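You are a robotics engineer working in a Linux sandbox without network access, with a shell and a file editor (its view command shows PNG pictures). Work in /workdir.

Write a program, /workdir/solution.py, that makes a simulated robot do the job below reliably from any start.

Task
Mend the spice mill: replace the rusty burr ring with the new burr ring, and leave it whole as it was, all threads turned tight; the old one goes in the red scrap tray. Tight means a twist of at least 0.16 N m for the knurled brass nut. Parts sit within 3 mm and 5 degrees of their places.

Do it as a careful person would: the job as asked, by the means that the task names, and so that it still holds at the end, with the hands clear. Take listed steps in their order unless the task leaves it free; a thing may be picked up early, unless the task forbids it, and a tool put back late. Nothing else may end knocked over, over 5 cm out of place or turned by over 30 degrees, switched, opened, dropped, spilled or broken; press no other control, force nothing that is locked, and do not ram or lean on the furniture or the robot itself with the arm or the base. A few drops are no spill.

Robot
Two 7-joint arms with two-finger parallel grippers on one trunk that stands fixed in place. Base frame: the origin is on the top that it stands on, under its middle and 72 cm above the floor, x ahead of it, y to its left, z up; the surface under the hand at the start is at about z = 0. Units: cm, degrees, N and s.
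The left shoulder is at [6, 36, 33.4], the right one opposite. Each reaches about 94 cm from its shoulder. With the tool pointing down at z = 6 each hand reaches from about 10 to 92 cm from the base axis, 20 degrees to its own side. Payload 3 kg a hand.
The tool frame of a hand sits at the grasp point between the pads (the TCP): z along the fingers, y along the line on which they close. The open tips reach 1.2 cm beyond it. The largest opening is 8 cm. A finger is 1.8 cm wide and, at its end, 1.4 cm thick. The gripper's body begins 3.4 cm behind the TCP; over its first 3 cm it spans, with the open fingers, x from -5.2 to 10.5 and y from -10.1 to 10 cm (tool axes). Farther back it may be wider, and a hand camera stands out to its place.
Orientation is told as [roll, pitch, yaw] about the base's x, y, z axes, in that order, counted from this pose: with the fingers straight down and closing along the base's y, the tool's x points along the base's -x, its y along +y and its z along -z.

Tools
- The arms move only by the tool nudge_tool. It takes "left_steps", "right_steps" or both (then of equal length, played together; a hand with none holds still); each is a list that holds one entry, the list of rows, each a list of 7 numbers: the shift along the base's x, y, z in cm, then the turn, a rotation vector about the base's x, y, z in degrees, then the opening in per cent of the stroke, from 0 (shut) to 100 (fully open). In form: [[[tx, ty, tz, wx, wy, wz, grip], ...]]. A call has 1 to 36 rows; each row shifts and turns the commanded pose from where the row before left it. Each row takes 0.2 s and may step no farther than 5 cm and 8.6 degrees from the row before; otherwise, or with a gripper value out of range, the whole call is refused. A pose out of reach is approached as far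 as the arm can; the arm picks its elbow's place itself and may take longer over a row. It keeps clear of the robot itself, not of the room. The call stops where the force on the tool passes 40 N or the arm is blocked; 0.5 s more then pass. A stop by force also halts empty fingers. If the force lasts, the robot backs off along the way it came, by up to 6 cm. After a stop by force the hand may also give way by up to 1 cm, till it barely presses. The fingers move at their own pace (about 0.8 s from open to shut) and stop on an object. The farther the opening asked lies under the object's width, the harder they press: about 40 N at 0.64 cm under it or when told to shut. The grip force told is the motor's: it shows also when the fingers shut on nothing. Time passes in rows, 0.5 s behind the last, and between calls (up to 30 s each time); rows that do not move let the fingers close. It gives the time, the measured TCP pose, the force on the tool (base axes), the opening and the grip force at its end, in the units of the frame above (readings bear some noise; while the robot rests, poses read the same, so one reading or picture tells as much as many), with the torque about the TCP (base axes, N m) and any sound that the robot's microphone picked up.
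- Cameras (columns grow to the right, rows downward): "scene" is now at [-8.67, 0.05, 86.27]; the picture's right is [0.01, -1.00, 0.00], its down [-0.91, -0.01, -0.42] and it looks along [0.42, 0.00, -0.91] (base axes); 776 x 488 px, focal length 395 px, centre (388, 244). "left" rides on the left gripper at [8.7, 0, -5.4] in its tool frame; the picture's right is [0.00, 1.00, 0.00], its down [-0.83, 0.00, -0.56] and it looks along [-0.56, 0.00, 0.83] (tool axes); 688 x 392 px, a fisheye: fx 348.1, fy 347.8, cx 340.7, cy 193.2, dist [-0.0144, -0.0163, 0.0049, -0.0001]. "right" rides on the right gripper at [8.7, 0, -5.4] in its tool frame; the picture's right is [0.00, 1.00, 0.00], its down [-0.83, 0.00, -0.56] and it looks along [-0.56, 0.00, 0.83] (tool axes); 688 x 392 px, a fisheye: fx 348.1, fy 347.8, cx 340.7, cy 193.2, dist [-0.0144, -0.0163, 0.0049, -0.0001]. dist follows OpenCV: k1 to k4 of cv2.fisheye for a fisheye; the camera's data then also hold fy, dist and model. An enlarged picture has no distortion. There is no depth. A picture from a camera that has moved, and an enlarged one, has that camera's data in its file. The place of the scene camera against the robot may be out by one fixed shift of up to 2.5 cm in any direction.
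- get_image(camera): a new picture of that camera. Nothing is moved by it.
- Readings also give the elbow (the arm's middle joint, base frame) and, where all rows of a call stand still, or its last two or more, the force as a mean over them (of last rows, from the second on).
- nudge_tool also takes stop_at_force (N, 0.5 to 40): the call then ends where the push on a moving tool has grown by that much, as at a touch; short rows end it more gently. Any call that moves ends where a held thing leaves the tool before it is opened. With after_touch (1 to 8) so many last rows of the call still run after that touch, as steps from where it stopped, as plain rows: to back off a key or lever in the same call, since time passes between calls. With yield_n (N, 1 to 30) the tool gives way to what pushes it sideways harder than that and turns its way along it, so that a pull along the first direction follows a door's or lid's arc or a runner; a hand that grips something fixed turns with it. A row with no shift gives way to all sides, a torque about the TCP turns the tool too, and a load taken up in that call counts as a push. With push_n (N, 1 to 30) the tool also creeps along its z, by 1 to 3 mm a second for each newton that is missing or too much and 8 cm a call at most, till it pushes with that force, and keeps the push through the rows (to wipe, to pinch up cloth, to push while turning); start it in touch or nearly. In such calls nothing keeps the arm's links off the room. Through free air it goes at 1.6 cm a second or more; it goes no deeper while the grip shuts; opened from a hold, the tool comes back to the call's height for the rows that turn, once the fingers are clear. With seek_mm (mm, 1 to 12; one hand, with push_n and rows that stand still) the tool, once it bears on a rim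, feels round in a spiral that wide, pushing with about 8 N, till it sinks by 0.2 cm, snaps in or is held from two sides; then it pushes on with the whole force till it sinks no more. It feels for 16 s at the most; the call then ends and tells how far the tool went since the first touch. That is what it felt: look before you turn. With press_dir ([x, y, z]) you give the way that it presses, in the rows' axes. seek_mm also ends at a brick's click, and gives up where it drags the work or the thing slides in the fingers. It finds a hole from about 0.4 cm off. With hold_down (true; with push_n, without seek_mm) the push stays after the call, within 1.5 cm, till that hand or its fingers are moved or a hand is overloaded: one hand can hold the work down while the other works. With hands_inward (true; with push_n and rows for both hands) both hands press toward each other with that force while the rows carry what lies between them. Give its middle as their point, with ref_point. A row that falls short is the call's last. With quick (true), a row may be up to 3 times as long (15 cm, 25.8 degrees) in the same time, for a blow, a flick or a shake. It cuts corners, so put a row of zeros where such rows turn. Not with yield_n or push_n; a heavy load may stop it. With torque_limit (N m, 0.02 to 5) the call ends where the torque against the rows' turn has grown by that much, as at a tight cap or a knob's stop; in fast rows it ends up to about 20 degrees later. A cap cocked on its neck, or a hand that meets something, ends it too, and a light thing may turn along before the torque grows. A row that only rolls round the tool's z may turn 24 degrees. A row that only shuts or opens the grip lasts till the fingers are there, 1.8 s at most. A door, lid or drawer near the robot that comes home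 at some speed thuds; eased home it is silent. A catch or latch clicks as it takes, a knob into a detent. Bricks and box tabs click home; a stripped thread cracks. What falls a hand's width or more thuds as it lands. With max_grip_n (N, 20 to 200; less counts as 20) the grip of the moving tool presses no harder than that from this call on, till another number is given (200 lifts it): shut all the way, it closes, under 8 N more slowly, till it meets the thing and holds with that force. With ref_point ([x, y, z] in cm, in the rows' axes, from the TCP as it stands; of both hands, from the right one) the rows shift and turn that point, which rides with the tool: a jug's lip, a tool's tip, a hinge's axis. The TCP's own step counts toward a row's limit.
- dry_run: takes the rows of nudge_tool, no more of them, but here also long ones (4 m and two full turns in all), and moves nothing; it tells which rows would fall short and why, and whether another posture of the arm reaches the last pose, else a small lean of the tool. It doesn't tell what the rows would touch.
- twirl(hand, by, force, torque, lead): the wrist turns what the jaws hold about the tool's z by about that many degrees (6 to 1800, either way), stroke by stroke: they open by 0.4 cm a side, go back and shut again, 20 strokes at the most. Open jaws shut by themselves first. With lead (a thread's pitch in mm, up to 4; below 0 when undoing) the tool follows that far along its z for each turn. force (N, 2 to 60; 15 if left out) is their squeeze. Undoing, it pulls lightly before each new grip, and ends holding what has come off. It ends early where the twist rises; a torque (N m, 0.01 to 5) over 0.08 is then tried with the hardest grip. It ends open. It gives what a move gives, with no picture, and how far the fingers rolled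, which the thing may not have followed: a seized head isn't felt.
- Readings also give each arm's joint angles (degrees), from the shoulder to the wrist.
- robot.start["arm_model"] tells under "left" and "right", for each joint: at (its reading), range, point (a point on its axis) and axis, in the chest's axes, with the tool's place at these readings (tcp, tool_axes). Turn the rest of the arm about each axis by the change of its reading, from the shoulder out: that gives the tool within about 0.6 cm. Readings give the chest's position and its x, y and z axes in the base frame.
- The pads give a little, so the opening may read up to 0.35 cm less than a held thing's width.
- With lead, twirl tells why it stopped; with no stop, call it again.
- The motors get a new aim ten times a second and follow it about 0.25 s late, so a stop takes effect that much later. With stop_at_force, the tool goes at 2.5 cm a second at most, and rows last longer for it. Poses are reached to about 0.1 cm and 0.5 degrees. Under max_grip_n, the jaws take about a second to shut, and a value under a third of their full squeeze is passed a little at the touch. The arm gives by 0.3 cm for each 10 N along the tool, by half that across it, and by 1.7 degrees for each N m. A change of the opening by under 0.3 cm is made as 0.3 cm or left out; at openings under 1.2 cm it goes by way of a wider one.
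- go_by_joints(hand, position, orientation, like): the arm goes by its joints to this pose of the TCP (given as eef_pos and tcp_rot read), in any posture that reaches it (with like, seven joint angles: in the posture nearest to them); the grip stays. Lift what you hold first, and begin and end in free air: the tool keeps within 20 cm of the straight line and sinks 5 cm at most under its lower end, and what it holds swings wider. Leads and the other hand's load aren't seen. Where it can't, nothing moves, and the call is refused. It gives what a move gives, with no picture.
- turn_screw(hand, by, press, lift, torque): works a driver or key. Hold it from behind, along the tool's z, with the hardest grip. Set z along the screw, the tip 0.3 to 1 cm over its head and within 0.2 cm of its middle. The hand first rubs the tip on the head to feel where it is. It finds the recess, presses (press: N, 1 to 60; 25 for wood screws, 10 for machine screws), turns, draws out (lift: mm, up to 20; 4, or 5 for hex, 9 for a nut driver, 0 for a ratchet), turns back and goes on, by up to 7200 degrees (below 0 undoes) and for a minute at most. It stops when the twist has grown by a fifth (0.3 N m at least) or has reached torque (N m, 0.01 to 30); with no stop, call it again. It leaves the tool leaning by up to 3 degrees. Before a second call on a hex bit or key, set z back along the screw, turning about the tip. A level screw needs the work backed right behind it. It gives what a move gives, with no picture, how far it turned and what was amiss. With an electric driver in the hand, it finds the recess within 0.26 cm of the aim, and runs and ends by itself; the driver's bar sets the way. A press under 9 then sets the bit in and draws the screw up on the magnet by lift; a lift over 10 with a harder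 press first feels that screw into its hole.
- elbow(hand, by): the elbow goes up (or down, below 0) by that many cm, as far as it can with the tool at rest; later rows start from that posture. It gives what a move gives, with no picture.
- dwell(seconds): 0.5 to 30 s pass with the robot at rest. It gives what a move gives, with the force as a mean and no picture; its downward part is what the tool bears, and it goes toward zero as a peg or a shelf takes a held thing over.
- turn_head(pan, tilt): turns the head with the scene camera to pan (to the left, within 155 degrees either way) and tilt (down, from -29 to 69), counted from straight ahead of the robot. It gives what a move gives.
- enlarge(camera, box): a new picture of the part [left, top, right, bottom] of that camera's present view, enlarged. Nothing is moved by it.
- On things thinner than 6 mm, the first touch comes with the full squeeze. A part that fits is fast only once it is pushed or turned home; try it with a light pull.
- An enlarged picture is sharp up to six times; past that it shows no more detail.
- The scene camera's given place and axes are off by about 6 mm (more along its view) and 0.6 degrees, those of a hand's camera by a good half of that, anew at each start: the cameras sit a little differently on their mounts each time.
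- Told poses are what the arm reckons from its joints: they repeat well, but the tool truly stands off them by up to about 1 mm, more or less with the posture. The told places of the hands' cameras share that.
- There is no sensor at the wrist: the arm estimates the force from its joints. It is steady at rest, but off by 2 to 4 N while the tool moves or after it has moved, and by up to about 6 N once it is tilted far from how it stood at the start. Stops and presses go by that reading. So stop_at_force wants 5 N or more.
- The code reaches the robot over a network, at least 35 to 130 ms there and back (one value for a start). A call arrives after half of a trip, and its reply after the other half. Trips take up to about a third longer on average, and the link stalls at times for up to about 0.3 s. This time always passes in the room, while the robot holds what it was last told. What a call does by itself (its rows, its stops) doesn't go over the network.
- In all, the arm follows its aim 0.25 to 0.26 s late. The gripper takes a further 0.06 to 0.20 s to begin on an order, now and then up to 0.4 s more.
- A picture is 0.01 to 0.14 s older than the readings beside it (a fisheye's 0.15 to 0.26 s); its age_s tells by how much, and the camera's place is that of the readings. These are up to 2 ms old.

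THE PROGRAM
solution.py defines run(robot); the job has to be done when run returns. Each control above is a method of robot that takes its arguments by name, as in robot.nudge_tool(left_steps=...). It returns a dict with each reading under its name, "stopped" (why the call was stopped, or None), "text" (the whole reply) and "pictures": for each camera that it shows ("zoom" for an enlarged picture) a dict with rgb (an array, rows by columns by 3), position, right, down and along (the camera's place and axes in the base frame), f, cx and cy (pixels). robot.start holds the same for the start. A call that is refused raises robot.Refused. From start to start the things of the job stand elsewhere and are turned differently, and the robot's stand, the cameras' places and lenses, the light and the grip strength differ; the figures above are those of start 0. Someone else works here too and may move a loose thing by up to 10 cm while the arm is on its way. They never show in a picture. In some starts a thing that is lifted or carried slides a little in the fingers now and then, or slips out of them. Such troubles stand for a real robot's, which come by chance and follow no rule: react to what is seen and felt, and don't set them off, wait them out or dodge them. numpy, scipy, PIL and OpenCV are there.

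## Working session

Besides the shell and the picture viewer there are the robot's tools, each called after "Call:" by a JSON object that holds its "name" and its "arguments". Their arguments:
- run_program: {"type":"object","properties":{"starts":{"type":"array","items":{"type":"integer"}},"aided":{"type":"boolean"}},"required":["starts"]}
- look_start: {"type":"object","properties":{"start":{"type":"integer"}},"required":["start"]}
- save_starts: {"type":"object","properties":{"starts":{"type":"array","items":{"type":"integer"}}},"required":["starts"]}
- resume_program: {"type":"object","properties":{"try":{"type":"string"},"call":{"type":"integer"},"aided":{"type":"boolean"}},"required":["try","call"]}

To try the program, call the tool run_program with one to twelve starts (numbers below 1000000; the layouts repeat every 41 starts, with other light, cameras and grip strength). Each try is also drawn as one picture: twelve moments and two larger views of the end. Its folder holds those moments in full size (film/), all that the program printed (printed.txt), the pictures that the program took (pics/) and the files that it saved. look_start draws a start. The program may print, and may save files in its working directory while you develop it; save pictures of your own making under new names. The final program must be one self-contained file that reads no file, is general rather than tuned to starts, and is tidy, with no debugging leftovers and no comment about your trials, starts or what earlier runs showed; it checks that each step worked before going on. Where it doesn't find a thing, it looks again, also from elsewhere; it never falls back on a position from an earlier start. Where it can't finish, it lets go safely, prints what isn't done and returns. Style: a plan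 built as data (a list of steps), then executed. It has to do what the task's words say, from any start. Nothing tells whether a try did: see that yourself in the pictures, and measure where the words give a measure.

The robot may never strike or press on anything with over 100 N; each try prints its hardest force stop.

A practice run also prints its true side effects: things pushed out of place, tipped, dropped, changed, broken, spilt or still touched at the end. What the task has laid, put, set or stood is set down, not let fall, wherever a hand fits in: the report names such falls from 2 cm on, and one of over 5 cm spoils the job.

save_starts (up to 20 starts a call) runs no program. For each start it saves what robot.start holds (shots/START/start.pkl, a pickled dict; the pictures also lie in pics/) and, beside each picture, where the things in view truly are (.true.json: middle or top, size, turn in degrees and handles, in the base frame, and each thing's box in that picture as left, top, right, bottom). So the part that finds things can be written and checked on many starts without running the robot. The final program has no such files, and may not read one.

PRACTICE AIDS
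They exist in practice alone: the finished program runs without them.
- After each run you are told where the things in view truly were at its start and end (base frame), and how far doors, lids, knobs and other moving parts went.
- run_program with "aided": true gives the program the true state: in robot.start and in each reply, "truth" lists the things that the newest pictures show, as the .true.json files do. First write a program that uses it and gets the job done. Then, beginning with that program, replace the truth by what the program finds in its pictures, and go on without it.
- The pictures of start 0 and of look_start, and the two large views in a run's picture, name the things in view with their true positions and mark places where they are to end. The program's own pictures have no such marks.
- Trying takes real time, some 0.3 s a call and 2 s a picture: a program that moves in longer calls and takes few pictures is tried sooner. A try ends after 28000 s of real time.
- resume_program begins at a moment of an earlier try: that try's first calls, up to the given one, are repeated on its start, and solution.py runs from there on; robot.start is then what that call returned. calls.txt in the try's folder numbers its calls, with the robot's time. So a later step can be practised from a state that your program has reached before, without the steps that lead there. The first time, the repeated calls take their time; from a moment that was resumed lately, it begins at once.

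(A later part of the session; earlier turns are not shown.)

```bash
cd /workdir && sed -n 160,228p src/p5.py; sed -n '/    def park/,/    def handiest/p' src/p5.py; sed -n '/    def route/,$p' src/p3.py; ./build.sh final; cp solution.py final_v1.py; cp -r src src_v7
```

```text
    def landings(self, hand, goals, site):
        """The costs and postures of coming down on the goals; the hand may come close to the thing named as site."""
        costs, postures = hand.arm.landings(goals, self.fixtures(hand) + self.things(site),
                                            [TABLE, *self.things()], hand.bulk())
        for posture in hand.barred:
            costs[np.abs(postures - posture).max(1) < 12] += 20
        return costs, postures

    def grip_costs(self, hand, poses, choices, site):
        """For each pose of a part (rows) and each grip (columns): the cost of having the hand there."""
        goals = [pose @ grip for pose in poses for grip in choices]
        return self.landings(hand, goals, site)[0].reshape(len(poses), -1)

    def pick_costs(self, hand, part, choices):
        return self.grip_costs(hand, [self.where(part)], choices, part.site)[0]

    def seat_costs(self, hand, part):
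        return self.grip_costs(hand, [self.mill @ seat for seat in part.seats()], part.grips, "mill").min(0)

    def tray_places(self):
        return [self.tray @ Pose(UP * TRAY_FLOOR, spin(yaw)) for yaw in range(0, 360, 15)]

    def tray_costs(self, hand, choices):
        return self.grip_costs(hand, self.tray_places(), choices, "tray").min(0)

    def route(self, hand, posture):
        room = [TABLE, *self.fixtures(hand), *self.things()]
        return hand.arm.route(hand.joints, posture, room, hand.bulk(), bool(hand.load))

    def best_way(self, hand, goals, site, onward):
        """The least cost of getting above one of the goals, that goal's index and the postures on the way."""
        costs, postures = self.landings(hand, goals, site)
        costs = costs + onward + np.abs(postures - hand.joints).max(1) / 400
        best = np.inf, None, []
        for tried, index in enumerate(np.argsort(costs)[:8]):
            if costs[index] + 0.5 + 0.3 * tried < best[0]:
                length, way = self.route(hand, postures[index])
                best = min(best, (costs[index] + length, index, way), key=lambda option: option[0])
        return best

    def go_home(self, hand):
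        if not hand.at_home:
            hand.rise()
            hand.follow(self.route(hand, hand.home)[1])

    def approach(self, hand, goals, site, onward=0):
        """Takes the hand above the handiest of the goals and returns that one's index; `onward` adds to their costs."""
        self.go_home(self.other(hand))
        hand.rise()
        for _ in range(3):
            _, index, way = self.best_way(hand, goals, site, onward)
            if index is None:
                continue
            hand.landing = way[-1]
            try:
                hand.follow(way, goals[index].raised(LIFT))
            except OutOfReach as trouble:
                print(f"Trying another posture: {trouble}")
                hand.barred.append(hand.landing)
            else:
                hand.hover = hand.pose.place[2]
                return index
        raise OutOfReach(f"the {hand.name} hand cannot get at the {site}")

    # ---- looking

    def cameras_aloft(self):
        """All cameras, with the hands' ones high above the table."""
        for hand in self.hands:
    def park(self, hand, taker=None, choices=(), onward=0):
        """Sets the load down on the table, where the taker can have it by one of these grips."""
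        part, stance, best = hand.load, hand.stance(), (np.inf, None, None)
        rests = stance if stance.lean > 45 else Pose.upright(*stance.place[:2], 0, stance.yaw)
        if rests.lean > 45:
            taker, (choices, onward) = hand, part.righting_grips(rests)
        for tried, place in zip(range(40), self.spots({hand, taker or hand})):
            spots, further = [Pose(place, spin(yaw)) for yaw in range(0, 360, 30)], 0
            goals = [spot @ stance @ hand.hold.inverse() for spot in spots]
            if self.landings(hand, goals, "table")[0].min() < best[0] - 1:
                if taker:
                    further = self.grip_costs(taker, [spot @ rests for spot in spots], choices, "table")
                    further = (further + onward - np.min(onward)).min(1)
                cost = self.best_way(hand, goals, "table", further)[0]
                best = min(best, (cost, spots, further), key=lambda option: option[0])
            if best[0] < 2 + 0.25 * tried:
                break
        _, spots, further = best
        if not spots:
            raise OutOfReach(f"there is no place for the {part.name}")
        self.bare = self.bare & (np.linalg.norm(MAP - spots[0].place, axis=-1) > 1.5)
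        spot = spots[self.approach(hand, [spot @ stance @ hand.hold.inverse() for spot in spots], "table", further)]
        self.check_hold(hand)
        self.set_down(hand, spot @ hand.stance())

    def handiest(self, part, choices, onward=0):
    def route(self, start, end, room, bulk, laden):
        """The cost of a way from start to end on which the arm touches nothing, and the postures along it."""
        ends = np.array([start, end] * 3)
        places, axes, _, _ = self.forward(ends)
        lifted, _ = self.solve(places + np.repeat([6, 14, 24], 2)[:, None] * UP, axes, ends, 15, 0)
        bearings = [*self.bearing(places[:2]), (start[0] + end[0]) / 2]
        high = np.vstack([lattice(bearings, [lean], [0], [bend], [0], [90], [start[6], end[6]])
                          for lean, bend in ((-35, 125), (-10, 95), (10, 70))])
        strays = [middle + self.chance.normal(0, spread, (count, 7))
                  for middle, spread, count in ((lifted[4:].mean(0), 30, 40), (start, 20, 25), (end, 20, 25))]
        stops = np.clip(np.vstack([lifted, high, *strays]), self.low + 8, self.high - 8)
        roomy = self.gaps(stops, room, bulk) > np.clip(0.9 * self.gaps(ends[:2], room, bulk).min(), 0.3, 3)
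        nodes = np.vstack([start, end, stops[roomy]])
        places, axes, _, _ = self.forward(nodes)
        lengths = np.linalg.norm((nodes[:, None] - nodes) * [1, 1, 1, 1, 0.5, 0.5, 0.3], axis=2) / 400 + 0.05
        lengths += 1.5 * (1 - (axes[:, 2] @ axes[:2, 2].T).max(1))    # the hand keeps its slant
        if laden:   # a load is carried no farther and no higher than need be
            lengths += np.linalg.norm(places[:, None] - places, axis=2) * (places[:, 2:] + places[:, 2]) / 1200
        lengths *= self.chance.uniform(1, 1 + 3 * self.snags, lengths.shape)
        cleared = set()
        while True:
            costs, before = dijkstra(lengths, indices=0, return_predecessors=True)
            if np.isinf(costs[1]):
                return np.inf, []
            path = [1]
            while path[0]:
                path.insert(0, before[path[0]])
            for a, b in zip(path, path[1:]):
                if (a, b) not in cleared and not self.passable(nodes[a], nodes[b], room, bulk):
                    lengths[a, b] = np.inf
                    break
                cleared.add((a, b))
            else:
                return costs[1], nodes[path[1:]]
1876 solution.py
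```

Call:
{"name": "run_program", "arguments": {"starts": [40,1002,1004,1007,1010,1013,1016,1018,1019,1026,1029,1044]}}

```text
start 40: the program ran to its end; ended at 783 s after 298 calls; force stops 0; side effects: none; picture: runs/043_start40/film.png
truly, at the start (base frame, cm): green spice mill middle [25.0, -13.5, 8.6], turned -38.0 degrees; new burr ring middle [37.4, -20.0, 1.1], turned 10.0 degrees; brass hopper middle [25.0, -13.5, 11.7], turned -38.0 degrees; steel crank middle [27.9, -15.8, 16.7], turned -38.0 degrees; knurled brass nut middle [25.0, -13.5, 17.1], turned -38.0 degrees; rusty burr ring middle [25.0, -13.5, 10.1], turned -38.0 degrees; scrap top [43.0, -41.3, 0.4], turned -9.0 degrees; leaflet middle [59.2, -3.8, 13.3], turned -52.0 degrees; red scrap tray middle [43.0, -41.3, 1.3], turned -9.0 degrees
truly, at the end (base frame, cm): green spice mill middle [25.0, -13.5, 8.6], turned -38.0 degrees; brass hopper middle [25.1, -13.5, 11.7], turned -30.0 degrees; steel crank middle [27.9, -15.7, 16.7], turned -38.0 degrees; knurled brass nut middle [25.0, -13.5, 17.1], turned 48.0 degrees; rusty burr ring middle [43.4, -41.5, 1.5], turned 21.0 degrees; scrap top [43.0, -41.3, 0.4], turned -9.0 degrees
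screw the nut on tight: the nut has slipped out of the fingers
The mill is mended.

start 1002: the program ran to its end; ended at 836 s after 310 calls; force stops 0; side effects: none; picture: runs/043_start1002/film.png
truly, at the start (base frame, cm): green spice mill middle [35.6, -10.3, 8.6], turned -72.0 degrees; new burr ring middle [15.3, -10.7, 1.1], turned 131.0 degrees; brass hopper middle [35.6, -10.3, 11.7], turned -72.0 degrees; steel crank middle [36.7, -13.9, 16.7], turned -72.0 degrees; knurled brass nut middle [35.6, -10.3, 17.1], turned -72.0 degrees; rusty burr ring middle [35.6, -10.3, 10.1], turned -72.0 degrees; scrap top [48.2, -39.7, 0.4], turned -8.0 degrees; leaflet middle [51.3, 3.8, 13.3], turned -43.0 degrees; red scrap tray middle [48.2, -39.7, 1.3], turned -8.0 degrees
truly, at the end (base frame, cm): green spice mill middle [35.6, -10.3, 8.6], turned -71.0 degrees; new burr ring middle [35.5, -10.4, 10.1], turned -71.0 degrees; brass hopper middle [35.6, -10.3, 11.7], turned -70.0 degrees; steel crank middle [36.7, -13.8, 16.7], turned -72.0 degrees; knurled brass nut middle [35.6, -10.3, 17.1], turned 121.0 degrees; rusty burr ring middle [48.4, -40.0, 1.5], turned -162.0 degrees; scrap top [48.3, -39.7, 0.4], turned -8.0 degrees
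screw the nut on tight: the nut has slipped out of the fingers
The mill is mended.

start 1004: the program ran to its end; ended at 1109 s after 427 calls; force stops 0; side effects: none; picture: runs/043_start1004/film.png
truly, at the start (base frame, cm): green spice mill middle [18.2, 16.6, 8.6], turned -103.0 degrees; new burr ring middle [24.7, -9.0, 1.1], turned -40.0 degrees; brass hopper middle [18.2, 16.6, 11.7], turned -103.0 degrees; steel crank middle [17.3, 13.0, 16.7], turned -103.0 degrees; knurled brass nut middle [18.2, 16.6, 17.1], turned -103.0 degrees; scrap top [33.7, -24.1, 0.4], turned -71.0 degrees; leaflet middle [56.0, 1.2, 13.3], turned -84.0 degrees
truly, at the end (base frame, cm): green spice mill middle [18.2, 16.6, 8.6], turned -103.0 degrees; new burr ring middle [18.2, 16.6, 10.1], turned -102.0 degrees; brass hopper middle [18.2, 16.6, 11.7], turned -102.0 degrees; steel crank middle [17.3, 13.0, 16.7], turned -104.0 degrees; knurled brass nut middle [18.2, 16.6, 17.1], turned 33.0 degrees; rusty burr ring middle [33.5, -24.5, 1.5], turned -41.0 degrees; scrap top [33.7, -24.1, 0.4], turned -71.0 degrees
unscrew the nut: the nut has slipped out of the fingers
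put the new ring in the mill: something is in the way to the new ring
put the new ring in the mill: the new ring is not where it was
screw the nut on tight: the nut has slipped out of the fingers
screw the nut on tight: the nut has slipped out of the fingers
screw the nut on tight: the nut has slipped out of the fingers
screw the nut on tight: the nut lies otherwise than it seemed
The mill is mended.

start 1007: the program ran to its end; ended at 850 s after 321 calls; force stops 0; side effects: none; picture: runs/043_start1007/film.png
truly, at the start (base frame, cm): green spice mill middle [31.2, -13.8, 8.6], turned -49.0 degrees; new burr ring middle [29.7, -33.9, 1.1], turned 61.0 degrees; brass hopper middle [31.2, -13.8, 11.7], turned -49.0 degrees; steel crank middle [33.6, -16.6, 16.7], turned -49.0 degrees; knurled brass nut middle [31.2, -13.8, 17.1], turned -49.0 degrees; rusty burr ring middle [31.2, -13.8, 10.1], turned -49.0 degrees; scrap top [42.8, -30.9, 0.4], turned -133.0 degrees; leaflet middle [50.9, 2.4, 13.3], turned -30.0 degrees; red scrap tray middle [42.8, -30.9, 1.3], turned -133.0 degrees
truly, at the end (base frame, cm): green spice mill middle [31.1, -13.8, 8.6], turned -49.0 degrees; new burr ring middle [31.1, -13.8, 10.1], turned -49.0 degrees; brass hopper middle [31.1, -13.8, 11.7], turned -48.0 degrees; steel crank middle [33.6, -16.6, 16.7], turned -49.0 degrees; knurled brass nut middle [31.1, -13.8, 17.1], turned -75.0 degrees; rusty burr ring middle [43.5, -31.1, 1.5], turned -106.0 degrees; scrap top [42.8, -30.9, 0.4], turned -133.0 degrees
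The mill is mended.

start 1010: the program ran to its end; ended at 850 s after 305 calls; force stops 0; side effects: none; picture: runs/043_start1010/film.png
truly, at the start (base frame, cm): green spice mill middle [35.6, -18.0, 8.6], turned -40.0 degrees; new burr ring middle [22.4, -11.3, 1.1], turned 42.0 degrees; brass hopper middle [35.6, -18.0, 11.7], turned -40.0 degrees; steel crank middle [38.4, -20.4, 16.7], turned -40.0 degrees; knurled brass nut middle [35.6, -18.0, 17.1], turned -40.0 degrees; rusty burr ring middle [35.6, -18.0, 10.1], turned -40.0 degrees; scrap top [48.1, -35.3, 0.4], turned 86.0 degrees; leaflet middle [48.7, -1.6, 13.3], turned -52.0 degrees; red scrap tray middle [48.1, -35.3, 1.3], turned 86.0 degrees
truly, at the end (base frame, cm): green spice mill middle [35.6, -18.0, 8.6], turned -40.0 degrees; new burr ring middle [35.5, -18.0, 10.1], turned 139.0 degrees; brass hopper middle [35.6, -18.0, 11.7], turned -40.0 degrees; steel crank middle [38.4, -20.4, 16.7], turned -41.0 degrees; knurled brass nut middle [35.6, -18.0, 17.1], turned -64.0 degrees; rusty burr ring middle [48.6, -35.1, 1.5], turned -112.0 degrees; scrap top [48.1, -35.4, 0.4], turned 86.0 degrees
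put the crank back: the crank is not between the fingers
The mill is mended.

start 1013: the program ran to its end; ended at 827 s after 326 calls; force stops 0; side effects: none; picture: runs/043_start1013/film.png
truly, at the start (base frame, cm): green spice mill middle [33.3, -24.0, 8.6], turned -97.0 degrees; new burr ring middle [15.0, -21.0, 1.1], turned 126.0 degrees; brass hopper middle [33.3, -24.0, 11.7], turned -97.0 degrees; steel crank middle [32.8, -27.7, 16.7], turned -97.0 degrees; knurled brass nut middle [33.3, -24.0, 17.1], turned -97.0 degrees; rusty burr ring middle [33.3, -24.0, 10.1], turned -97.0 degrees; scrap top [39.9, -44.6, 0.4], turned 52.0 degrees; leaflet middle [62.7, -23.0, 13.3], turned -96.0 degrees; red scrap tray middle [39.9, -44.6, 1.3], turned 52.0 degrees
truly, at the end (base frame, cm): green spice mill middle [33.3, -24.0, 8.6], turned -97.0 degrees; new burr ring middle [33.3, -24.1, 10.1], turned 82.0 degrees; brass hopper middle [33.3, -24.0, 11.7], turned -97.0 degrees; steel crank middle [32.8, -27.7, 16.7], turned -98.0 degrees; knurled brass nut middle [33.3, -24.0, 17.1], turned -139.0 degrees; rusty burr ring middle [37.8, -44.4, 1.5], turned 21.0 degrees; scrap top [40.1, -44.0, 0.4], turned 55.0 degrees
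put the rusty ring in the scrap tray: something is in the way of the rusty ring
The mill is mended.

start 1016: the program ran to its end; ended at 838 s after 318 calls; force stops 0; side effects: none; picture: runs/043_start1016/film.png
truly, at the start (base frame, cm): green spice mill middle [42.3, -24.3, 8.6], turned -38.0 degrees; new burr ring middle [31.1, -17.1, 1.1], turned -82.0 degrees; brass hopper middle [42.3, -24.3, 11.7], turned -38.0 degrees; steel crank middle [45.2, -26.6, 16.7], turned -38.0 degrees; knurled brass nut middle [42.3, -24.3, 17.1], turned -38.0 degrees; rusty burr ring middle [42.3, -24.3, 10.1], turned -38.0 degrees; scrap top [54.4, -55.0, 0.4], turned -26.0 degrees; leaflet middle [63.3, -8.9, 13.3], turned -57.0 degrees
truly, at the end (base frame, cm): green spice mill middle [42.3, -24.3, 8.6], turned -38.0 degrees; new burr ring middle [42.3, -24.3, 10.1], turned 143.0 degrees; brass hopper middle [42.3, -24.3, 11.7], turned -37.0 degrees; steel crank middle [45.2, -26.6, 16.7], turned -39.0 degrees; knurled brass nut middle [42.3, -24.3, 17.1], turned 115.0 degrees; rusty burr ring middle [54.4, -55.5, 1.5], turned -147.0 degrees; scrap top [54.4, -55.0, 0.4], turned -26.0 degrees
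unscrew the nut: the nut has slid in the fingers
The mill is mended.

start 1018: the program ran to its end; ended at 871 s after 323 calls; force stops 0; side effects: none; picture: runs/043_start1018/film.png
truly, at the start (base frame, cm): green spice mill middle [20.6, -9.8, 8.6], turned -3.0 degrees; new burr ring middle [31.4, -20.4, 1.1], turned 71.0 degrees; brass hopper middle [20.6, -9.8, 11.7], turned -3.0 degrees; steel crank middle [24.4, -10.0, 16.7], turned -3.0 degrees; knurled brass nut middle [20.6, -9.8, 17.1], turned -3.0 degrees; rusty burr ring middle [20.6, -9.8, 10.1], turned -3.0 degrees; scrap top [41.8, -45.8, 0.4], turned -144.0 degrees; leaflet middle [56.2, 0.8, 13.3], turned -36.0 degrees; red scrap tray middle [41.8, -45.8, 1.3], turned -144.0 degrees
truly, at the end (base frame, cm): green spice mill middle [20.6, -9.8, 8.6], turned -3.0 degrees; new burr ring middle [20.6, -9.8, 10.1], turned -4.0 degrees; brass hopper middle [20.7, -9.8, 11.7], turned 1.0 degrees; steel crank middle [24.3, -10.1, 16.7], turned -4.0 degrees; knurled brass nut middle [20.6, -9.8, 17.1], turned 153.0 degrees; rusty burr ring middle [41.9, -45.5, 1.5], turned -177.0 degrees; scrap top [41.8, -45.8, 0.4], turned -144.0 degrees
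The mill is mended.

start 1019: the program ran to its end; ended at 920 s after 336 calls; force stops 0; side effects: none; picture: runs/043_start1019/film.png
truly, at the start (base frame, cm): green spice mill middle [18.1, -11.1, 8.6], turned -48.0 degrees; new burr ring middle [32.2, -38.8, 1.1], turned 115.0 degrees; brass hopper middle [18.1, -11.1, 11.7], turned -48.0 degrees; steel crank middle [20.6, -13.9, 16.7], turned -48.0 degrees; knurled brass nut middle [18.1, -11.1, 17.1], turned -48.0 degrees; scrap top [50.0, -43.6, 0.4], turned -55.0 degrees; leaflet middle [42.8, -1.8, 13.3], turned -51.0 degrees; red scrap tray middle [50.0, -43.6, 1.3], turned -55.0 degrees
truly, at the end (base frame, cm): green spice mill middle [18.1, -11.1, 8.6], turned -48.0 degrees; brass hopper middle [18.1, -11.2, 11.7], turned -47.0 degrees; steel crank middle [20.5, -13.9, 16.7], turned -49.0 degrees; knurled brass nut middle [18.1, -11.1, 17.1], turned -74.0 degrees; rusty burr ring middle [49.6, -43.1, 1.5], turned -160.0 degrees; scrap top [50.0, -43.6, 0.4], turned -55.0 degrees
The mill is mended.

start 1026: the program ran to its end; ended at 890 s after 331 calls; force stops 0; side effects: none; picture: runs/043_start1026/film.png
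truly, at the start (base frame, cm): green spice mill middle [22.5, 14.3, 8.6], turned -151.0 degrees; new burr ring middle [7.3, 6.9, 1.1], turned 94.0 degrees; brass hopper middle [22.5, 14.3, 11.7], turned -151.0 degrees; steel crank middle [19.2, 12.5, 16.7], turned -151.0 degrees; knurled brass nut middle [22.5, 14.3, 17.1], turned -151.0 degrees; rusty burr ring middle [22.5, 14.3, 10.1], turned -151.0 degrees; scrap top [14.7, -12.7, 0.4], turned 177.0 degrees; leaflet middle [56.0, 22.9, 13.3], turned -89.0 degrees
truly, at the end (base frame, cm): green spice mill middle [22.5, 14.3, 8.6], turned -151.0 degrees; new burr ring middle [22.5, 14.3, 10.1], turned 30.0 degrees; brass hopper middle [22.6, 14.3, 11.7], turned -31.0 degrees; steel crank middle [19.3, 12.5, 16.7], turned -151.0 degrees; knurled brass nut middle [22.5, 14.3, 17.1], turned -168.0 degrees; rusty burr ring middle [14.6, -13.0, 1.5], turned -106.0 degrees; scrap top [14.8, -12.7, 0.4], turned 177.0 degrees
put the hopper back: the hopper is not between the fingers
The mill is mended.

start 1029: the program ran to its end; ended at 903 s after 336 calls; force stops 0; side effects: none; picture: runs/043_start1029/film.png
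truly, at the start (base frame, cm): green spice mill middle [29.0, -22.2, 8.6], turned -24.0 degrees; new burr ring middle [50.1, -32.5, 1.1], turned -77.0 degrees; brass hopper middle [29.0, -22.2, 11.7], turned -24.0 degrees; steel crank middle [32.5, -23.6, 16.7], turned -24.0 degrees; knurled brass nut middle [29.0, -22.2, 17.1], turned -24.0 degrees; rusty burr ring middle [29.0, -22.2, 10.1], turned -24.0 degrees; scrap top [48.5, -48.7, 0.4], turned -50.0 degrees; leaflet middle [56.2, -1.8, 13.3], turned -52.0 degrees; red scrap tray middle [48.5, -48.7, 1.3], turned -50.0 degrees
truly, at the end (base frame, cm): green spice mill middle [29.0, -22.2, 8.6], turned -23.0 degrees; new burr ring middle [29.1, -22.2, 10.1], turned 157.0 degrees; brass hopper middle [29.0, -22.2, 11.7], turned -22.0 degrees; steel crank middle [32.4, -23.7, 16.7], turned -24.0 degrees; knurled brass nut middle [29.0, -22.2, 17.1], turned 121.0 degrees; rusty burr ring middle [48.0, -48.5, 1.5], turned -140.0 degrees; scrap top [48.5, -48.7, 0.4], turned -50.0 degrees
put the crank back: the crank is not between the fingers
The mill is mended.

start 1044: the program ran to its end; ended at 977 s after 349 calls; force stops 0; side effects: none; picture: runs/043_start1044/film.png
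truly, at the start (base frame, cm): green spice mill middle [36.7, -33.2, 8.6], turned -62.0 degrees; new burr ring middle [23.8, -40.1, 1.1], turned -178.0 degrees; brass hopper middle [36.7, -33.2, 11.7], turned -62.0 degrees; steel crank middle [38.4, -36.5, 16.7], turned -62.0 degrees; knurled brass nut middle [36.7, -33.2, 17.1], turned -62.0 degrees; rusty burr ring middle [36.7, -33.2, 10.1], turned -62.0 degrees; scrap top [24.3, -61.2, 0.4], turned -68.0 degrees; red scrap tray middle [24.3, -61.2, 1.3], turned -68.0 degrees; leaflet middle [59.5, -17.4, 13.3], turned -83.0 degrees
truly, at the end (base frame, cm): green spice mill middle [36.7, -33.2, 8.6], turned -62.0 degrees; new burr ring middle [36.7, -33.3, 10.1], turned -62.0 degrees; brass hopper middle [36.7, -33.3, 11.7], turned -68.0 degrees; steel crank middle [38.4, -36.5, 16.7], turned -63.0 degrees; knurled brass nut middle [36.7, -33.2, 17.1], turned 145.0 degrees; rusty burr ring middle [23.9, -61.4, 1.5], turned 154.0 degrees; scrap top [24.3, -61.2, 0.4], turned -68.0 degrees
put the new ring in the mill: the new ring has slipped out of the fingers
The mill is mended.
```

```bash
cd /workdir && cmp solution.py final_v1.py && echo same && wc -l solution.py && ls runs | tail -15 && ls runs/043_start40
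```

```text
same
1876 solution.py
042_start274
042_start279
042_start283
043_start1002
043_start1004
043_start1007
043_start1010
043_start1013
043_start1016
043_start1018
043_start1019
043_start1026
043_start1029
043_start1044
043_start40
calls.txt
film
film.png
pics
printed.txt
solution.py
```

```bash
cd /workdir && cat solution.py | head -420
```

```text
"""Mend the spice mill: take it apart, swap the burr ring and put it together again.

Lengths are in cm, angles in degrees, forces in N, all in the robot's base frame.
"""
from dataclasses import dataclass, field, replace

import cv2
import numpy as np
from scipy.ndimage import gaussian_filter
from scipy.sparse.csgraph import dijkstra
from scipy.spatial.transform import Rotation

UP = np.array([0.0, 0.0, 1.0])
TOOL_DOWN = np.diag([-1.0, 1.0, -1.0])


class Setback(Exception):
    """A step has not worked; it may be tried again."""


class OutOfReach(Setback):
    """The hand has no clear way there."""


# ------------------------------------------------------------------ geometry

def turn(vector):
    """The rotation matrix of a rotation vector in degrees."""
    return Rotation.from_rotvec(vector, degrees=True).as_matrix()


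def spin(angle):
    """A turn about the vertical."""
    return turn(UP * angle)


def tool_axes(yaw, tilt=0.0):
    """The axes of a hand that is turned by yaw and leans by tilt, camera uppermost."""
    return spin(yaw) @ turn([0.0, tilt, 0.0]) @ TOOL_DOWN


def wrap(angle, period=360.0):
    return (angle + period / 2) % period - period / 2


def heading(way):
    return np.degrees(np.arctan2(way[1], way[0]))


def circle(radius, z=0.0, count=36):
    angle = np.arange(count) * 2 * np.pi / count
    return np.column_stack([radius * np.cos(angle), radius * np.sin(angle), np.full(count, z)])


def lattice(*axes):
    """All combinations of the given coordinates, one to a row."""
    return np.stack(np.meshgrid(*axes, indexing="ij"), -1).reshape(-1, len(axes))


@dataclass
class Pose:
    place: np.ndarray
    axes: np.ndarray = field(default_factory=lambda: np.eye(3))

    @staticmethod
    def upright(x, y, z=0.0, yaw=0.0):
        return Pose(np.array([x, y, z], float), spin(yaw))

    def __matmul__(self, other):
        return Pose(self.apply(other.place), self.axes @ other.axes)

    def inverse(self):
        return Pose(-self.place @ self.axes, self.axes.T)

    def apply(self, points):
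        return points @ self.axes.T + self.place

    def local(self, points):
        return (points - self.place) @ self.axes

    def shifted(self, by):
        return Pose(self.place + by, self.axes)

    def raised(self, by):
        return self.shifted(UP * by)

    @property
    def yaw(self):
        """Where the y axis points, counted from the base's y."""
        return np.degrees(np.arctan2(-self.axes[0, 1], self.axes[1, 1]))

    @property
    def lean(self):
        return np.degrees(np.arccos(np.clip(self.axes[2, 2], -1, 1)))


ORIGIN = Pose(np.zeros(3))


def apart(a, b):
    """The level distance between two poses."""
    return np.hypot(*(a.place - b.place)[:2])


def twist(a, b):
    """The angle by which one pose is turned against the other."""
    return np.degrees(Rotation.from_matrix(a.axes @ b.axes.T).magnitude())


def best_of(results):
    """The (score, pose) pair with the highest score."""
    return max(results, key=lambda result: result[0], default=(0.0, None))


# -------------------------------------------------------------------- shapes

@dataclass
class Shape:
    """A turned part with its origin on its axis, at its foot."""
    rims: list = field(default_factory=list)     # round edges: (radius, z)
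    sides: list = field(default_factory=list)    # cylinders seen in outline: (radius, z0, z1)
    lines: list = field(default_factory=list)    # straight edges, which tell its yaw: (a, b)
    tubes: list = field(default_factory=list)    # its bulk: (inner radius, outer radius, z0, z1)
    boxes: list = field(default_factory=list)    # more bulk: (low corner, high corner)
    limbs: list = field(default_factory=list)    # other shapes that are fixed to it: (shape, pose)

    def topped(self, other, z, yaw):
        """This shape with another one standing on its axis at that height."""
        return replace(self, limbs=[*self.limbs, (other, Pose.upright(0, 0, z, yaw))])

    def grown(self, by):
        """The shape's bulk, thicker by so much all round."""
        return Shape(tubes=[(0, outer + by, z0 - by, z1 + by) for _, outer, z0, z1 in self.tubes],
                     boxes=[(np.subtract(low, by), np.add(high, by)) for low, high in self.boxes],
                     limbs=[(limb.grown(by), at) for limb, at in self.limbs])

    def round(self):
        """Only what looks the same however the shape is turned."""
        return replace(self, lines=[], boxes=[],
                       limbs=[(limb.round(), at) for limb, at in self.limbs if not apart(at, ORIGIN)])

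    def unround(self):
        """Only the edges that tell how the shape is turned."""
        return replace(self, rims=[], sides=[],
                       limbs=[(limb if apart(at, ORIGIN) else limb.unround(), at) for limb, at in self.limbs])

    def edges(self, eye):
        """Points on the edges and their directions, for an eye at that place."""
        points, ways, segments = [np.zeros((0, 3))], [np.zeros((0, 3))], list(self.lines)
        for limb, at in self.limbs:
            limb_points, limb_ways = limb.edges(at.local(eye))
            points.append(at.apply(limb_points))
            ways.append(limb_ways @ at.axes.T)
        for radius, z in self.rims:
            rim = circle(radius, z, int(30 + 14 * radius))
            points.append(rim)
            ways.append(np.cross(UP, rim) / radius)
        distance, bearing = np.hypot(*eye[:2]), np.arctan2(eye[1], eye[0])
        for radius, z0, z1 in self.sides:
            for side in (-1, 1) if distance > 1.5 * radius else ():
                angle = bearing + side * np.arccos(radius / distance)
                x, y = radius * np.cos(angle), radius * np.sin(angle)
                segments.append(((x, y, z0), (x, y, z1)))
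        for a, b in np.array(segments, float):
            length = np.linalg.norm(b - a)
            share = np.linspace(0.12, 0.88, int(5 + 3 * length))[:, None]
            points.append(a + share * (b - a))
            ways.append(np.tile((b - a) / length, (len(share), 1)))
        return np.vstack(points), np.vstack(ways)

    def hides(self, points, eye, skin=0.04):
        """Which of the points this shape hides from the eye."""
        ray = eye - points
        ray[np.abs(ray) < 1e-9] = 1e-9
        hidden = np.zeros(len(points), bool)
        nearest = -(points[:, :2] * ray[:, :2]).sum(1) / (ray[:, :2] ** 2).sum(1)

        def radius(t):
            return np.hypot(*(points[:, :2] + t[:, None] * ray[:, :2]).T)

        for inner, outer, z0, z1 in self.tubes:
            t = np.clip((np.array([[z0 + skin], [z1 - skin]]) - points[:, 2]) / ray[:, 2], 0, 1)
            t0, t1 = t.min(0), t.max(0)
            hidden |= ((t1 > t0) & (radius(np.clip(nearest, t0, t1)) < outer - skin)
                       & (np.maximum(radius(t0), radius(t1)) > inner + skin))
        for low, high in np.array(self.boxes, float):
            t = (np.array([[low + skin], [high - skin]]) - points) / ray
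            hidden |= np.maximum(t.min(0).max(1), 0) < np.minimum(t.max(0).min(1), 1)
        for limb, at in self.limbs:
            hidden |= limb.hides(at.local(points), at.local(eye))
        return hidden

    def distance(self, points):
        """How far each point lies from the shape's bulk, holes filled."""
        gaps = [np.hypot(np.maximum(np.hypot(points[..., 0], points[..., 1]) - outer, 0),
                         points[..., 2] - np.clip(points[..., 2], z0, z1)) for _, outer, z0, z1 in self.tubes]
        gaps += [np.linalg.norm(points - np.clip(points, low, high), axis=-1) for low, high in self.boxes]
        return np.min(gaps + [limb.distance(at.local(points)) for limb, at in self.limbs], 0)

    def cloud(self):
        """Points spread over the shape's bulk."""
        return np.vstack([circle(outer, z, 12) for _, outer, *levels in self.tubes for z in levels]
                         + [lattice(*[np.linspace(a, b, 2 + int((b - a) / 2.3)) for a, b in zip(*box)])
                            for box in self.boxes]
                         + [at.apply(limb.cloud()) for limb, at in self.limbs])

    def ball(self):
        """The middle and the radius of a ball that holds the shape."""
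        points = self.cloud()
        middle = (points.min(0) + points.max(0)) / 2
        return middle, np.linalg.norm(points - middle, axis=1).max()


def both_sides(lines):
    """These lines and their mirror images across the part's x axis."""
    return lines + [tuple((x, -y, z) for x, y, z in line) for line in lines]


def both_ends(lines):
    """These lines and their mirror images across the part's y axis."""
    return lines + [tuple((-x, y, z) for x, y, z in line) for line in lines]


def rectangle(x, y, z):
    return both_ends([((x, -y, z), (x, y, z))]) + both_sides([((-x, y, z), (x, y, z))])


MILL = Shape(
    rims=[(6.0, 1.1), (3.9, 8.9), (3.8, 9.0), (2.47, 10.0), (2.17, 10.0)],
    sides=[(0.55, 11.5, 14.7)],
    lines=(both_sides(both_ends([((0.37, 2.14, 10.0), (0.37, 2.44, 10.0)), ((0.37, 2.44, 9.0), (0.37, 2.44, 10.0))]))
           + both_sides([((3.7, 0.91, 5.48), (5.3, 0.91, 4.28))]) + rectangle(0.45, 0.45, 15.98)),
    tubes=[(0, 6.0, 0, 1.1), (0, 3.4, 0, 8.3), (0, 3.9, 8.3, 9.0), (2.17, 2.47, 9.0, 10.0),
           (0, 0.55, 9.0, 14.8), (0, 0.45, 14.8, 16.1), (0, 0.3, 16.1, 17.3)])
RING = Shape(
    rims=[(2.1, 2.25), (1.66, 2.25), (2.1, 0.0), (1.2, 0.0)],
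    sides=[(2.1, 0.1, 2.2)],
    lines=both_sides(both_ends([((0.3, 2.1, 0.9), (0.3, 2.45, 0.9)), ((0.3, 2.45, 0.1), (0.3, 2.45, 0.9))])
                     + [((-0.3, 2.45, 0.9), (0.3, 2.45, 0.9))]),
    tubes=[(1.65, 2.1, 0, 2.25), (1.42, 2.1, 0, 1.1)],
    boxes=[((-0.3, 2.0, 0.1), (0.3, 2.45, 0.9)), ((-0.3, -2.45, 0.1), (0.3, -2.0, 0.9))])
HOPPER = Shape(
    rims=[(2.56, 5.28), (2.85, 5.3), (2.95, 5.08)],
    sides=[(2.88, 0.5, 4.7)],
    tubes=[(2.565, 2.87, 0, 5.3), (1.7, 2.6, 2.4, 2.6)])
KNOB = Shape(
    rims=[(0.7, 3.83)],
    sides=[(1.12, 1.5, 3.2)],
    tubes=[(0, 0.7, 0.4, 3.83), (0, 1.12, 1.5, 3.2)])
CRANK = Shape(
    rims=[(1.3, 1.35), (1.3, 0.0)],
    sides=[(1.3, 0.1, 1.3)],
    lines=rectangle(0.48, 0.48, 1.4) + both_sides([((1.5, 0.62, 0.42), (6.5, 0.62, 0.42))]),
    tubes=[(0.55, 1.3, 0, 1.4)],
    boxes=[((1.0, -0.62, 0.1), (8.3, 0.62, 0.42))],
    limbs=[(KNOB, Pose.upright(7.55, 0))])
NUT = Shape(
    rims=[(1.335, 1.48), (1.39, 0.41)],
    sides=[(1.37, 0.45, 1.45)],
    tubes=[(0, 0.9, 0, 1.7), (0, 1.35, 0.4, 1.5)])


def fingers(gap):
    """The two fingers in the tool's frame."""
    y = gap / 2
    boxes = [((-1, y - 0.03, -0.58), (1, y + 1.28, 0.85)), ((-1, y + 0.7, -1.9), (1, y + 1.8, -0.58)),
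             ((-1, y + 1.2, -3.4), (1, y + 2.8, -1.5))]
    return Shape(
        lines=both_sides([((1, y + 0.805, -0.65), (1, y + 0.805, 0.81)), ((1, y + 1.28, -0.65), (1, y + 1.28, 0.81)),
                          ((1, y, 0.81), (1, y + 0.8, 0.81)), ((-1, y, -0.58), (-1, y + 0.68, -0.58)),
                          ((1, y + 0.68, -0.65), (-1, y + 0.68, -0.58)), ((1, y + 1.4, -0.68), (1, y + 2.15, -1.9))]),
        boxes=[*boxes, *(((x0, -y1, z0), (x1, -y0, z1)) for (x0, y0, z0), (x1, y1, z1) in boxes)])


# -------------------------------------------------------------------- vision

CHANCE = 0.3    # the share of a shape's edges that a picture may bear out by chance


class View:
    """A picture with its camera, which sits at `mount` on the tool that carries it.

    `blinds` are the (shape, pose) pairs that ride on the tool and stand in the picture.
    """

    EDGE = 0.035    # the slope of log brightness, per pixel, that counts as a clear edge

    def __init__(self, shot, tool=ORIGIN, mount=None, blinds=()):
        told = Pose(np.array(shot["position"], float),
                    np.column_stack([shot[key] for key in ("right", "down", "along")]))
        self.shot, self.tool, self.mount, self.blinds = shot, tool, mount or tool.inverse() @ told, blinds
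        self.rgb = np.ascontiguousarray(shot["rgb"], np.uint8)
        self.size = np.array(self.rgb.shape[1::-1])
        self.tone = cv2.GaussianBlur(np.log(self.rgb.astype(np.float32) + 30), (0, 0), 1.0)
        self.maps = {}

    @property
    def eye(self):
        return self.tool.apply(self.mount.place)

    def project(self, points, mount=None):
        x, y, z = np.moveaxis((self.tool @ (mount or self.mount)).local(points), -1, 0)
        scale = 1 / np.maximum(z, 1e-3)
        if self.shot.get("model") == "fisheye":
            radius = np.hypot(x, y) + 1e-9
            angle = np.minimum(np.arctan2(radius, z), 1.4)
            scale = angle * np.polyval([*self.shot["dist"][::-1], 1], angle ** 2) / radius
        return np.stack([self.shot["cx"] + self.shot["f"] * scale * x,
                         self.shot["cy"] + self.shot.get("fy", self.shot["f"]) * scale * y], -1)

    def shows(self, pixels, border=3):
        return ((pixels >= border) & (pixels < self.size - 1 - border)).all(-1)

    def pixels_per_cm(self, point):
        return self.shot["f"] / np.linalg.norm(point - self.eye)

    def pick(self, picture, pixels):
        """The values of a picture of this view's size at the nearest pixels."""
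        column, row = np.moveaxis(np.clip(np.rint(pixels), 0, self.size - 1).astype(int), -1, 0)
        return picture[row, column]

    def hidden(self, points, things):
        """Which of the points lie behind one of the (shape, pose) pairs."""
        hidden = np.zeros(len(points), bool)
        for shape, pose in things:
            hidden |= shape.hides(pose.local(points), pose.local(self.eye))
        return hidden

    def outline(self, shape, pose, others=()):
        """The shape's edge points in sight: in its own frame, as pixels, and their normals."""
        points, ways = shape.edges(pose.local(self.eye))
        world = pose.apply(points)
        pixels = self.project(world)
        along = self.project(world + 0.01 * ways @ pose.axes.T) - pixels
        length = np.linalg.norm(along, axis=1)
        seen = self.shows(pixels) & (length > 0.002 * self.pixels_per_cm(pose.place))
        blinds = [blind for blind in self.blinds if blind[0] is not shape]
        seen &= ~self.hidden(world, [(shape, pose), *others, *blinds])
        return points[seen], pixels[seen], along[seen, ::-1] * [1, -1] / length[seen, None]

    def edges_near(self, pixels, normals, reach):
        """For each pixel: how far along its normal the likeliest edge lies, and how clear it is."""
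        steps = np.arange(-int(reach) - 3, int(reach) + 4)
        profile = 0
        for aside in (-2, 0, 2):
            at = (pixels + aside * normals[:, ::-1] * [1, -1])[:, None] + steps[:, None] * normals[:, None]
            profile = profile + cv2.remap(self.tone, at.astype(np.float32), None, cv2.INTER_LINEAR,
                                          borderMode=cv2.BORDER_REPLICATE) / 3
        slope = np.sqrt(((profile[:, 2:] - profile[:, :-2]) ** 2).mean(2)) / 2
        before, here, after = slope[:, :-2], slope[:, 1:-1], slope[:, 2:]
        clear = np.tanh(here / self.EDGE) ** 2 * (here >= before) * (here > after)
        best = np.arange(len(pixels)), np.argmax(clear * np.exp(-2 * (steps[2:-2] / reach) ** 2), 1)
        bend = np.minimum(before[best] - 2 * here[best] + after[best], -1e-6)
        offset = steps[2:-2][best[1]] + np.clip((before[best] - after[best]) / (2 * bend), -0.5, 0.5)
        return offset, clear[best]

    def edge_maps(self, slack):
        """For eight directions: how clear an edge lies within `slack` pixels of each pixel."""
        size = 2 * max(1, int(slack)) + 1
        if size not in self.maps:
            gx, gy = (cv2.Sobel(self.tone, cv2.CV_32F, *order, scale=1 / 8) for order in ((1, 0), (0, 1)))
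            xx, xy, yy = (cv2.GaussianBlur(t.mean(2), (0, 0), 1.0) for t in (gx * gx, gx * gy, gy * gy))
            maps = []
            for angle in np.arange(8) * np.pi / 8:
                c, s = np.cos(angle), np.sin(angle)
                across = np.maximum(c * c * xx + 2 * c * s * xy + s * s * yy, 0)
                sharp = np.sqrt(across) - 2 * np.sqrt(np.maximum(xx + yy - across, 0))
                clear = np.tanh(np.maximum(sharp, 0) / self.EDGE).astype(np.float32)
                maps.append(cv2.dilate(clear, np.ones((size, size), np.uint8)))
            self.maps[size] = np.stack(maps, -1)
        return self.maps[size]


def direction_bins(normals):
    return np.rint(np.arctan2(normals[:, 1], normals[:, 0]) * 8 / np.pi).astype(int) % 8


def match(view, shape, pose, others=()):
    """The share of the shape's edges that the picture bears out; little, if little of it is in sight."""
    _, pixels, normals = view.outline(shape, pose, others)
    if len(pixels) < 8:
        return 0.0
    least = len(shape.edges(pose.local(view.eye))[0]) / 4
    slack = max(1.2, 0.04 * view.pixels_per_cm(pose.place))
    offset, clear = view.edges_near(pixels, normals, 2 * slack)
    return float(np.sum(clear * np.exp(-0.5 * (offset / slack) ** 2)) / max(len(pixels), least))


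def search(view, shape, pose, radius, rise=0.0, taken=()):
    """The likeliest (score, pose) pairs of a shape that is shifted level by up to `radius`, upright by `rise`.

    It is not looked for in or behind the (shape, pose) pairs in `taken`.
    """
    step = max(0.08, radius / 60)
    maps = view.edge_maps(0.6 * step * view.pixels_per_cm(pose.place))
    points, _, normals = view.outline(shape, pose)
    if len(points) < 20:
        return []
    keep = np.linspace(0, len(points) - 1, min(len(points), 120)).astype(int)
    span = np.arange(-radius, radius + step / 2, step)
    shifts = lattice(span, span, np.arange(-rise, rise + step / 2, step))
    score, directions = np.zeros(len(shifts)), direction_bins(normals[keep])
    weights = np.bincount(directions)[directions] ** -0.5       # one long edge alone is not to count for much
    for point, direction, weight in zip(pose.apply(points[keep]), directions, weights / weights.sum()):
        pixels = view.project(point + shifts)
        score += view.pick(maps[..., direction], pixels) * view.shows(pixels) * weight
    score = gaussian_filter(score.reshape(len(span), len(span), -1), 0.7).ravel()
    score[view.hidden(pose.apply(shape.ball()[0]) + shifts, taken)] = 0
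    found = []
    for _ in range(3 + int(radius / 3)):
        shift = shifts[np.argmax(score)]
        found.append((score.max(), pose.shifted(shift)))
        score[np.linalg.norm(shifts - shift, axis=1) < 4 * step] = 0
    return [lead for lead in found if lead[0] > 0]


def search_yaw(view, shape, pose, span, others=()):
    """The pose, turned about its axis by up to `span`, that suits the straight edges best."""
    turns = np.arange(-span, span + 1, 2.0)
    poses = [Pose(pose.place, pose.axes @ spin(by)) for by in turns]
```

View /workdir/runs/043_start40/film.png

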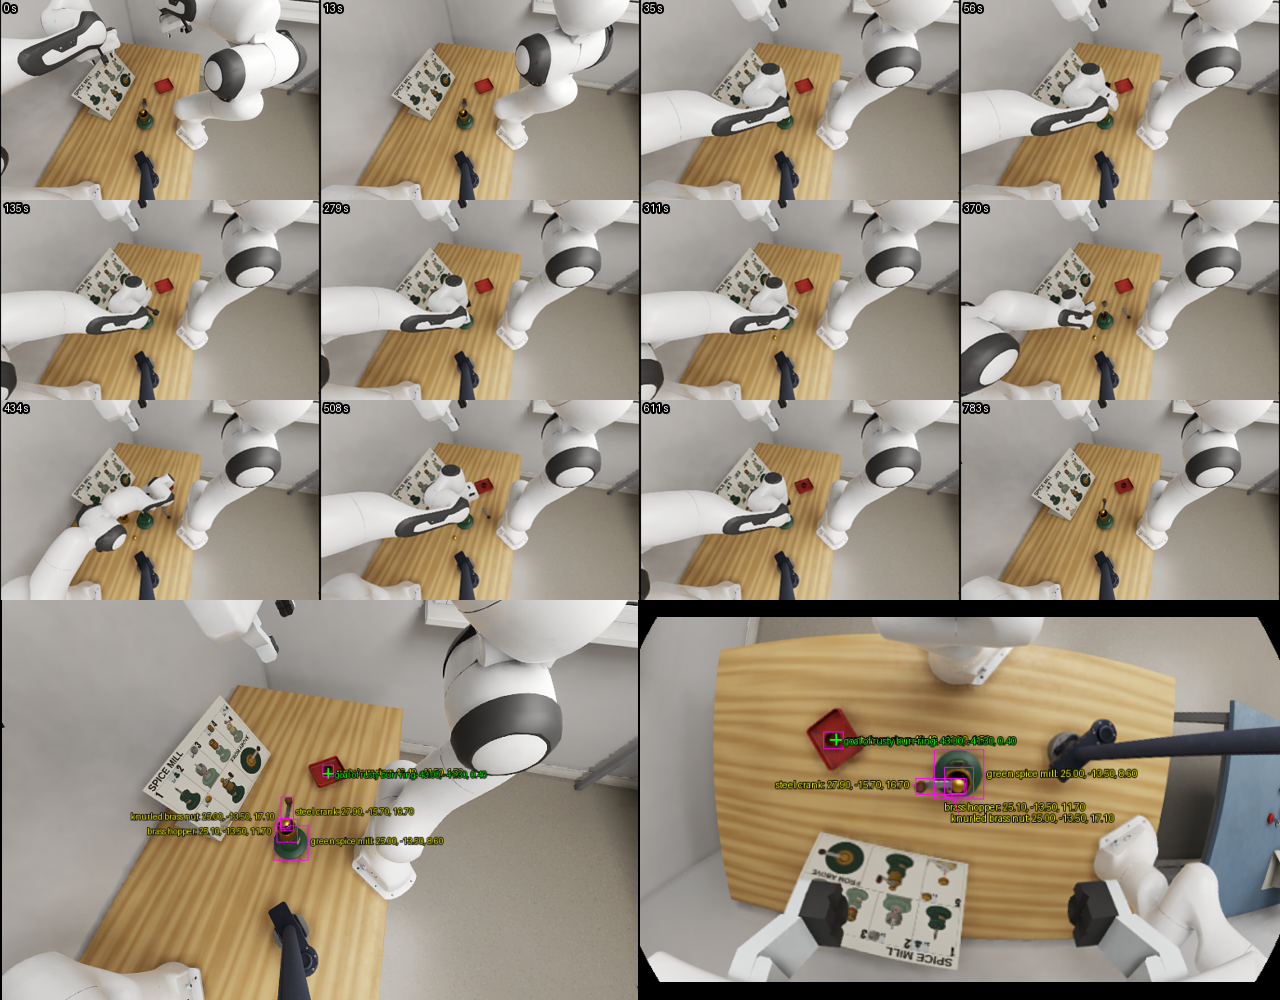

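```bash
cd /workdir && for d in runs/043_*; do echo "== $d"; cmp $d/solution.py solution.py; cat $d/printed.txt; done
```

```text
== runs/043_start1002
screw the nut on tight: the nut has slipped out of the fingers
The mill is mended.
== runs/043_start1004
unscrew the nut: the nut has slipped out of the fingers
put the new ring in the mill: something is in the way to the new ring
put the new ring in the mill: the new ring is not where it was
screw the nut on tight: the nut has slipped out of the fingers
screw the nut on tight: the nut has slipped out of the fingers
screw the nut on tight: the nut has slipped out of the fingers
screw the nut on tight: the nut lies otherwise than it seemed
The mill is mended.
== runs/043_start1007
The mill is mended.
== runs/043_start1010
put the crank back: the crank is not between the fingers
The mill is mended.
== runs/043_start1013
put the rusty ring in the scrap tray: something is in the way of the rusty ring
The mill is mended.
== runs/043_start1016
unscrew the nut: the nut has slid in the fingers
The mill is mended.
== runs/043_start1018
The mill is mended.
== runs/043_start1019
The mill is mended.
== runs/043_start1026
put the hopper back: the hopper is not between the fingers
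The mill is mended.
== runs/043_start1029
put the crank back: the crank is not between the fingers
The mill is mended.
== runs/043_start1044
put the new ring in the mill: the new ring has slipped out of the fingers
The mill is mended.
== runs/043_start40
screw the nut on tight: the nut has slipped out of the fingers
The mill is mended.
```

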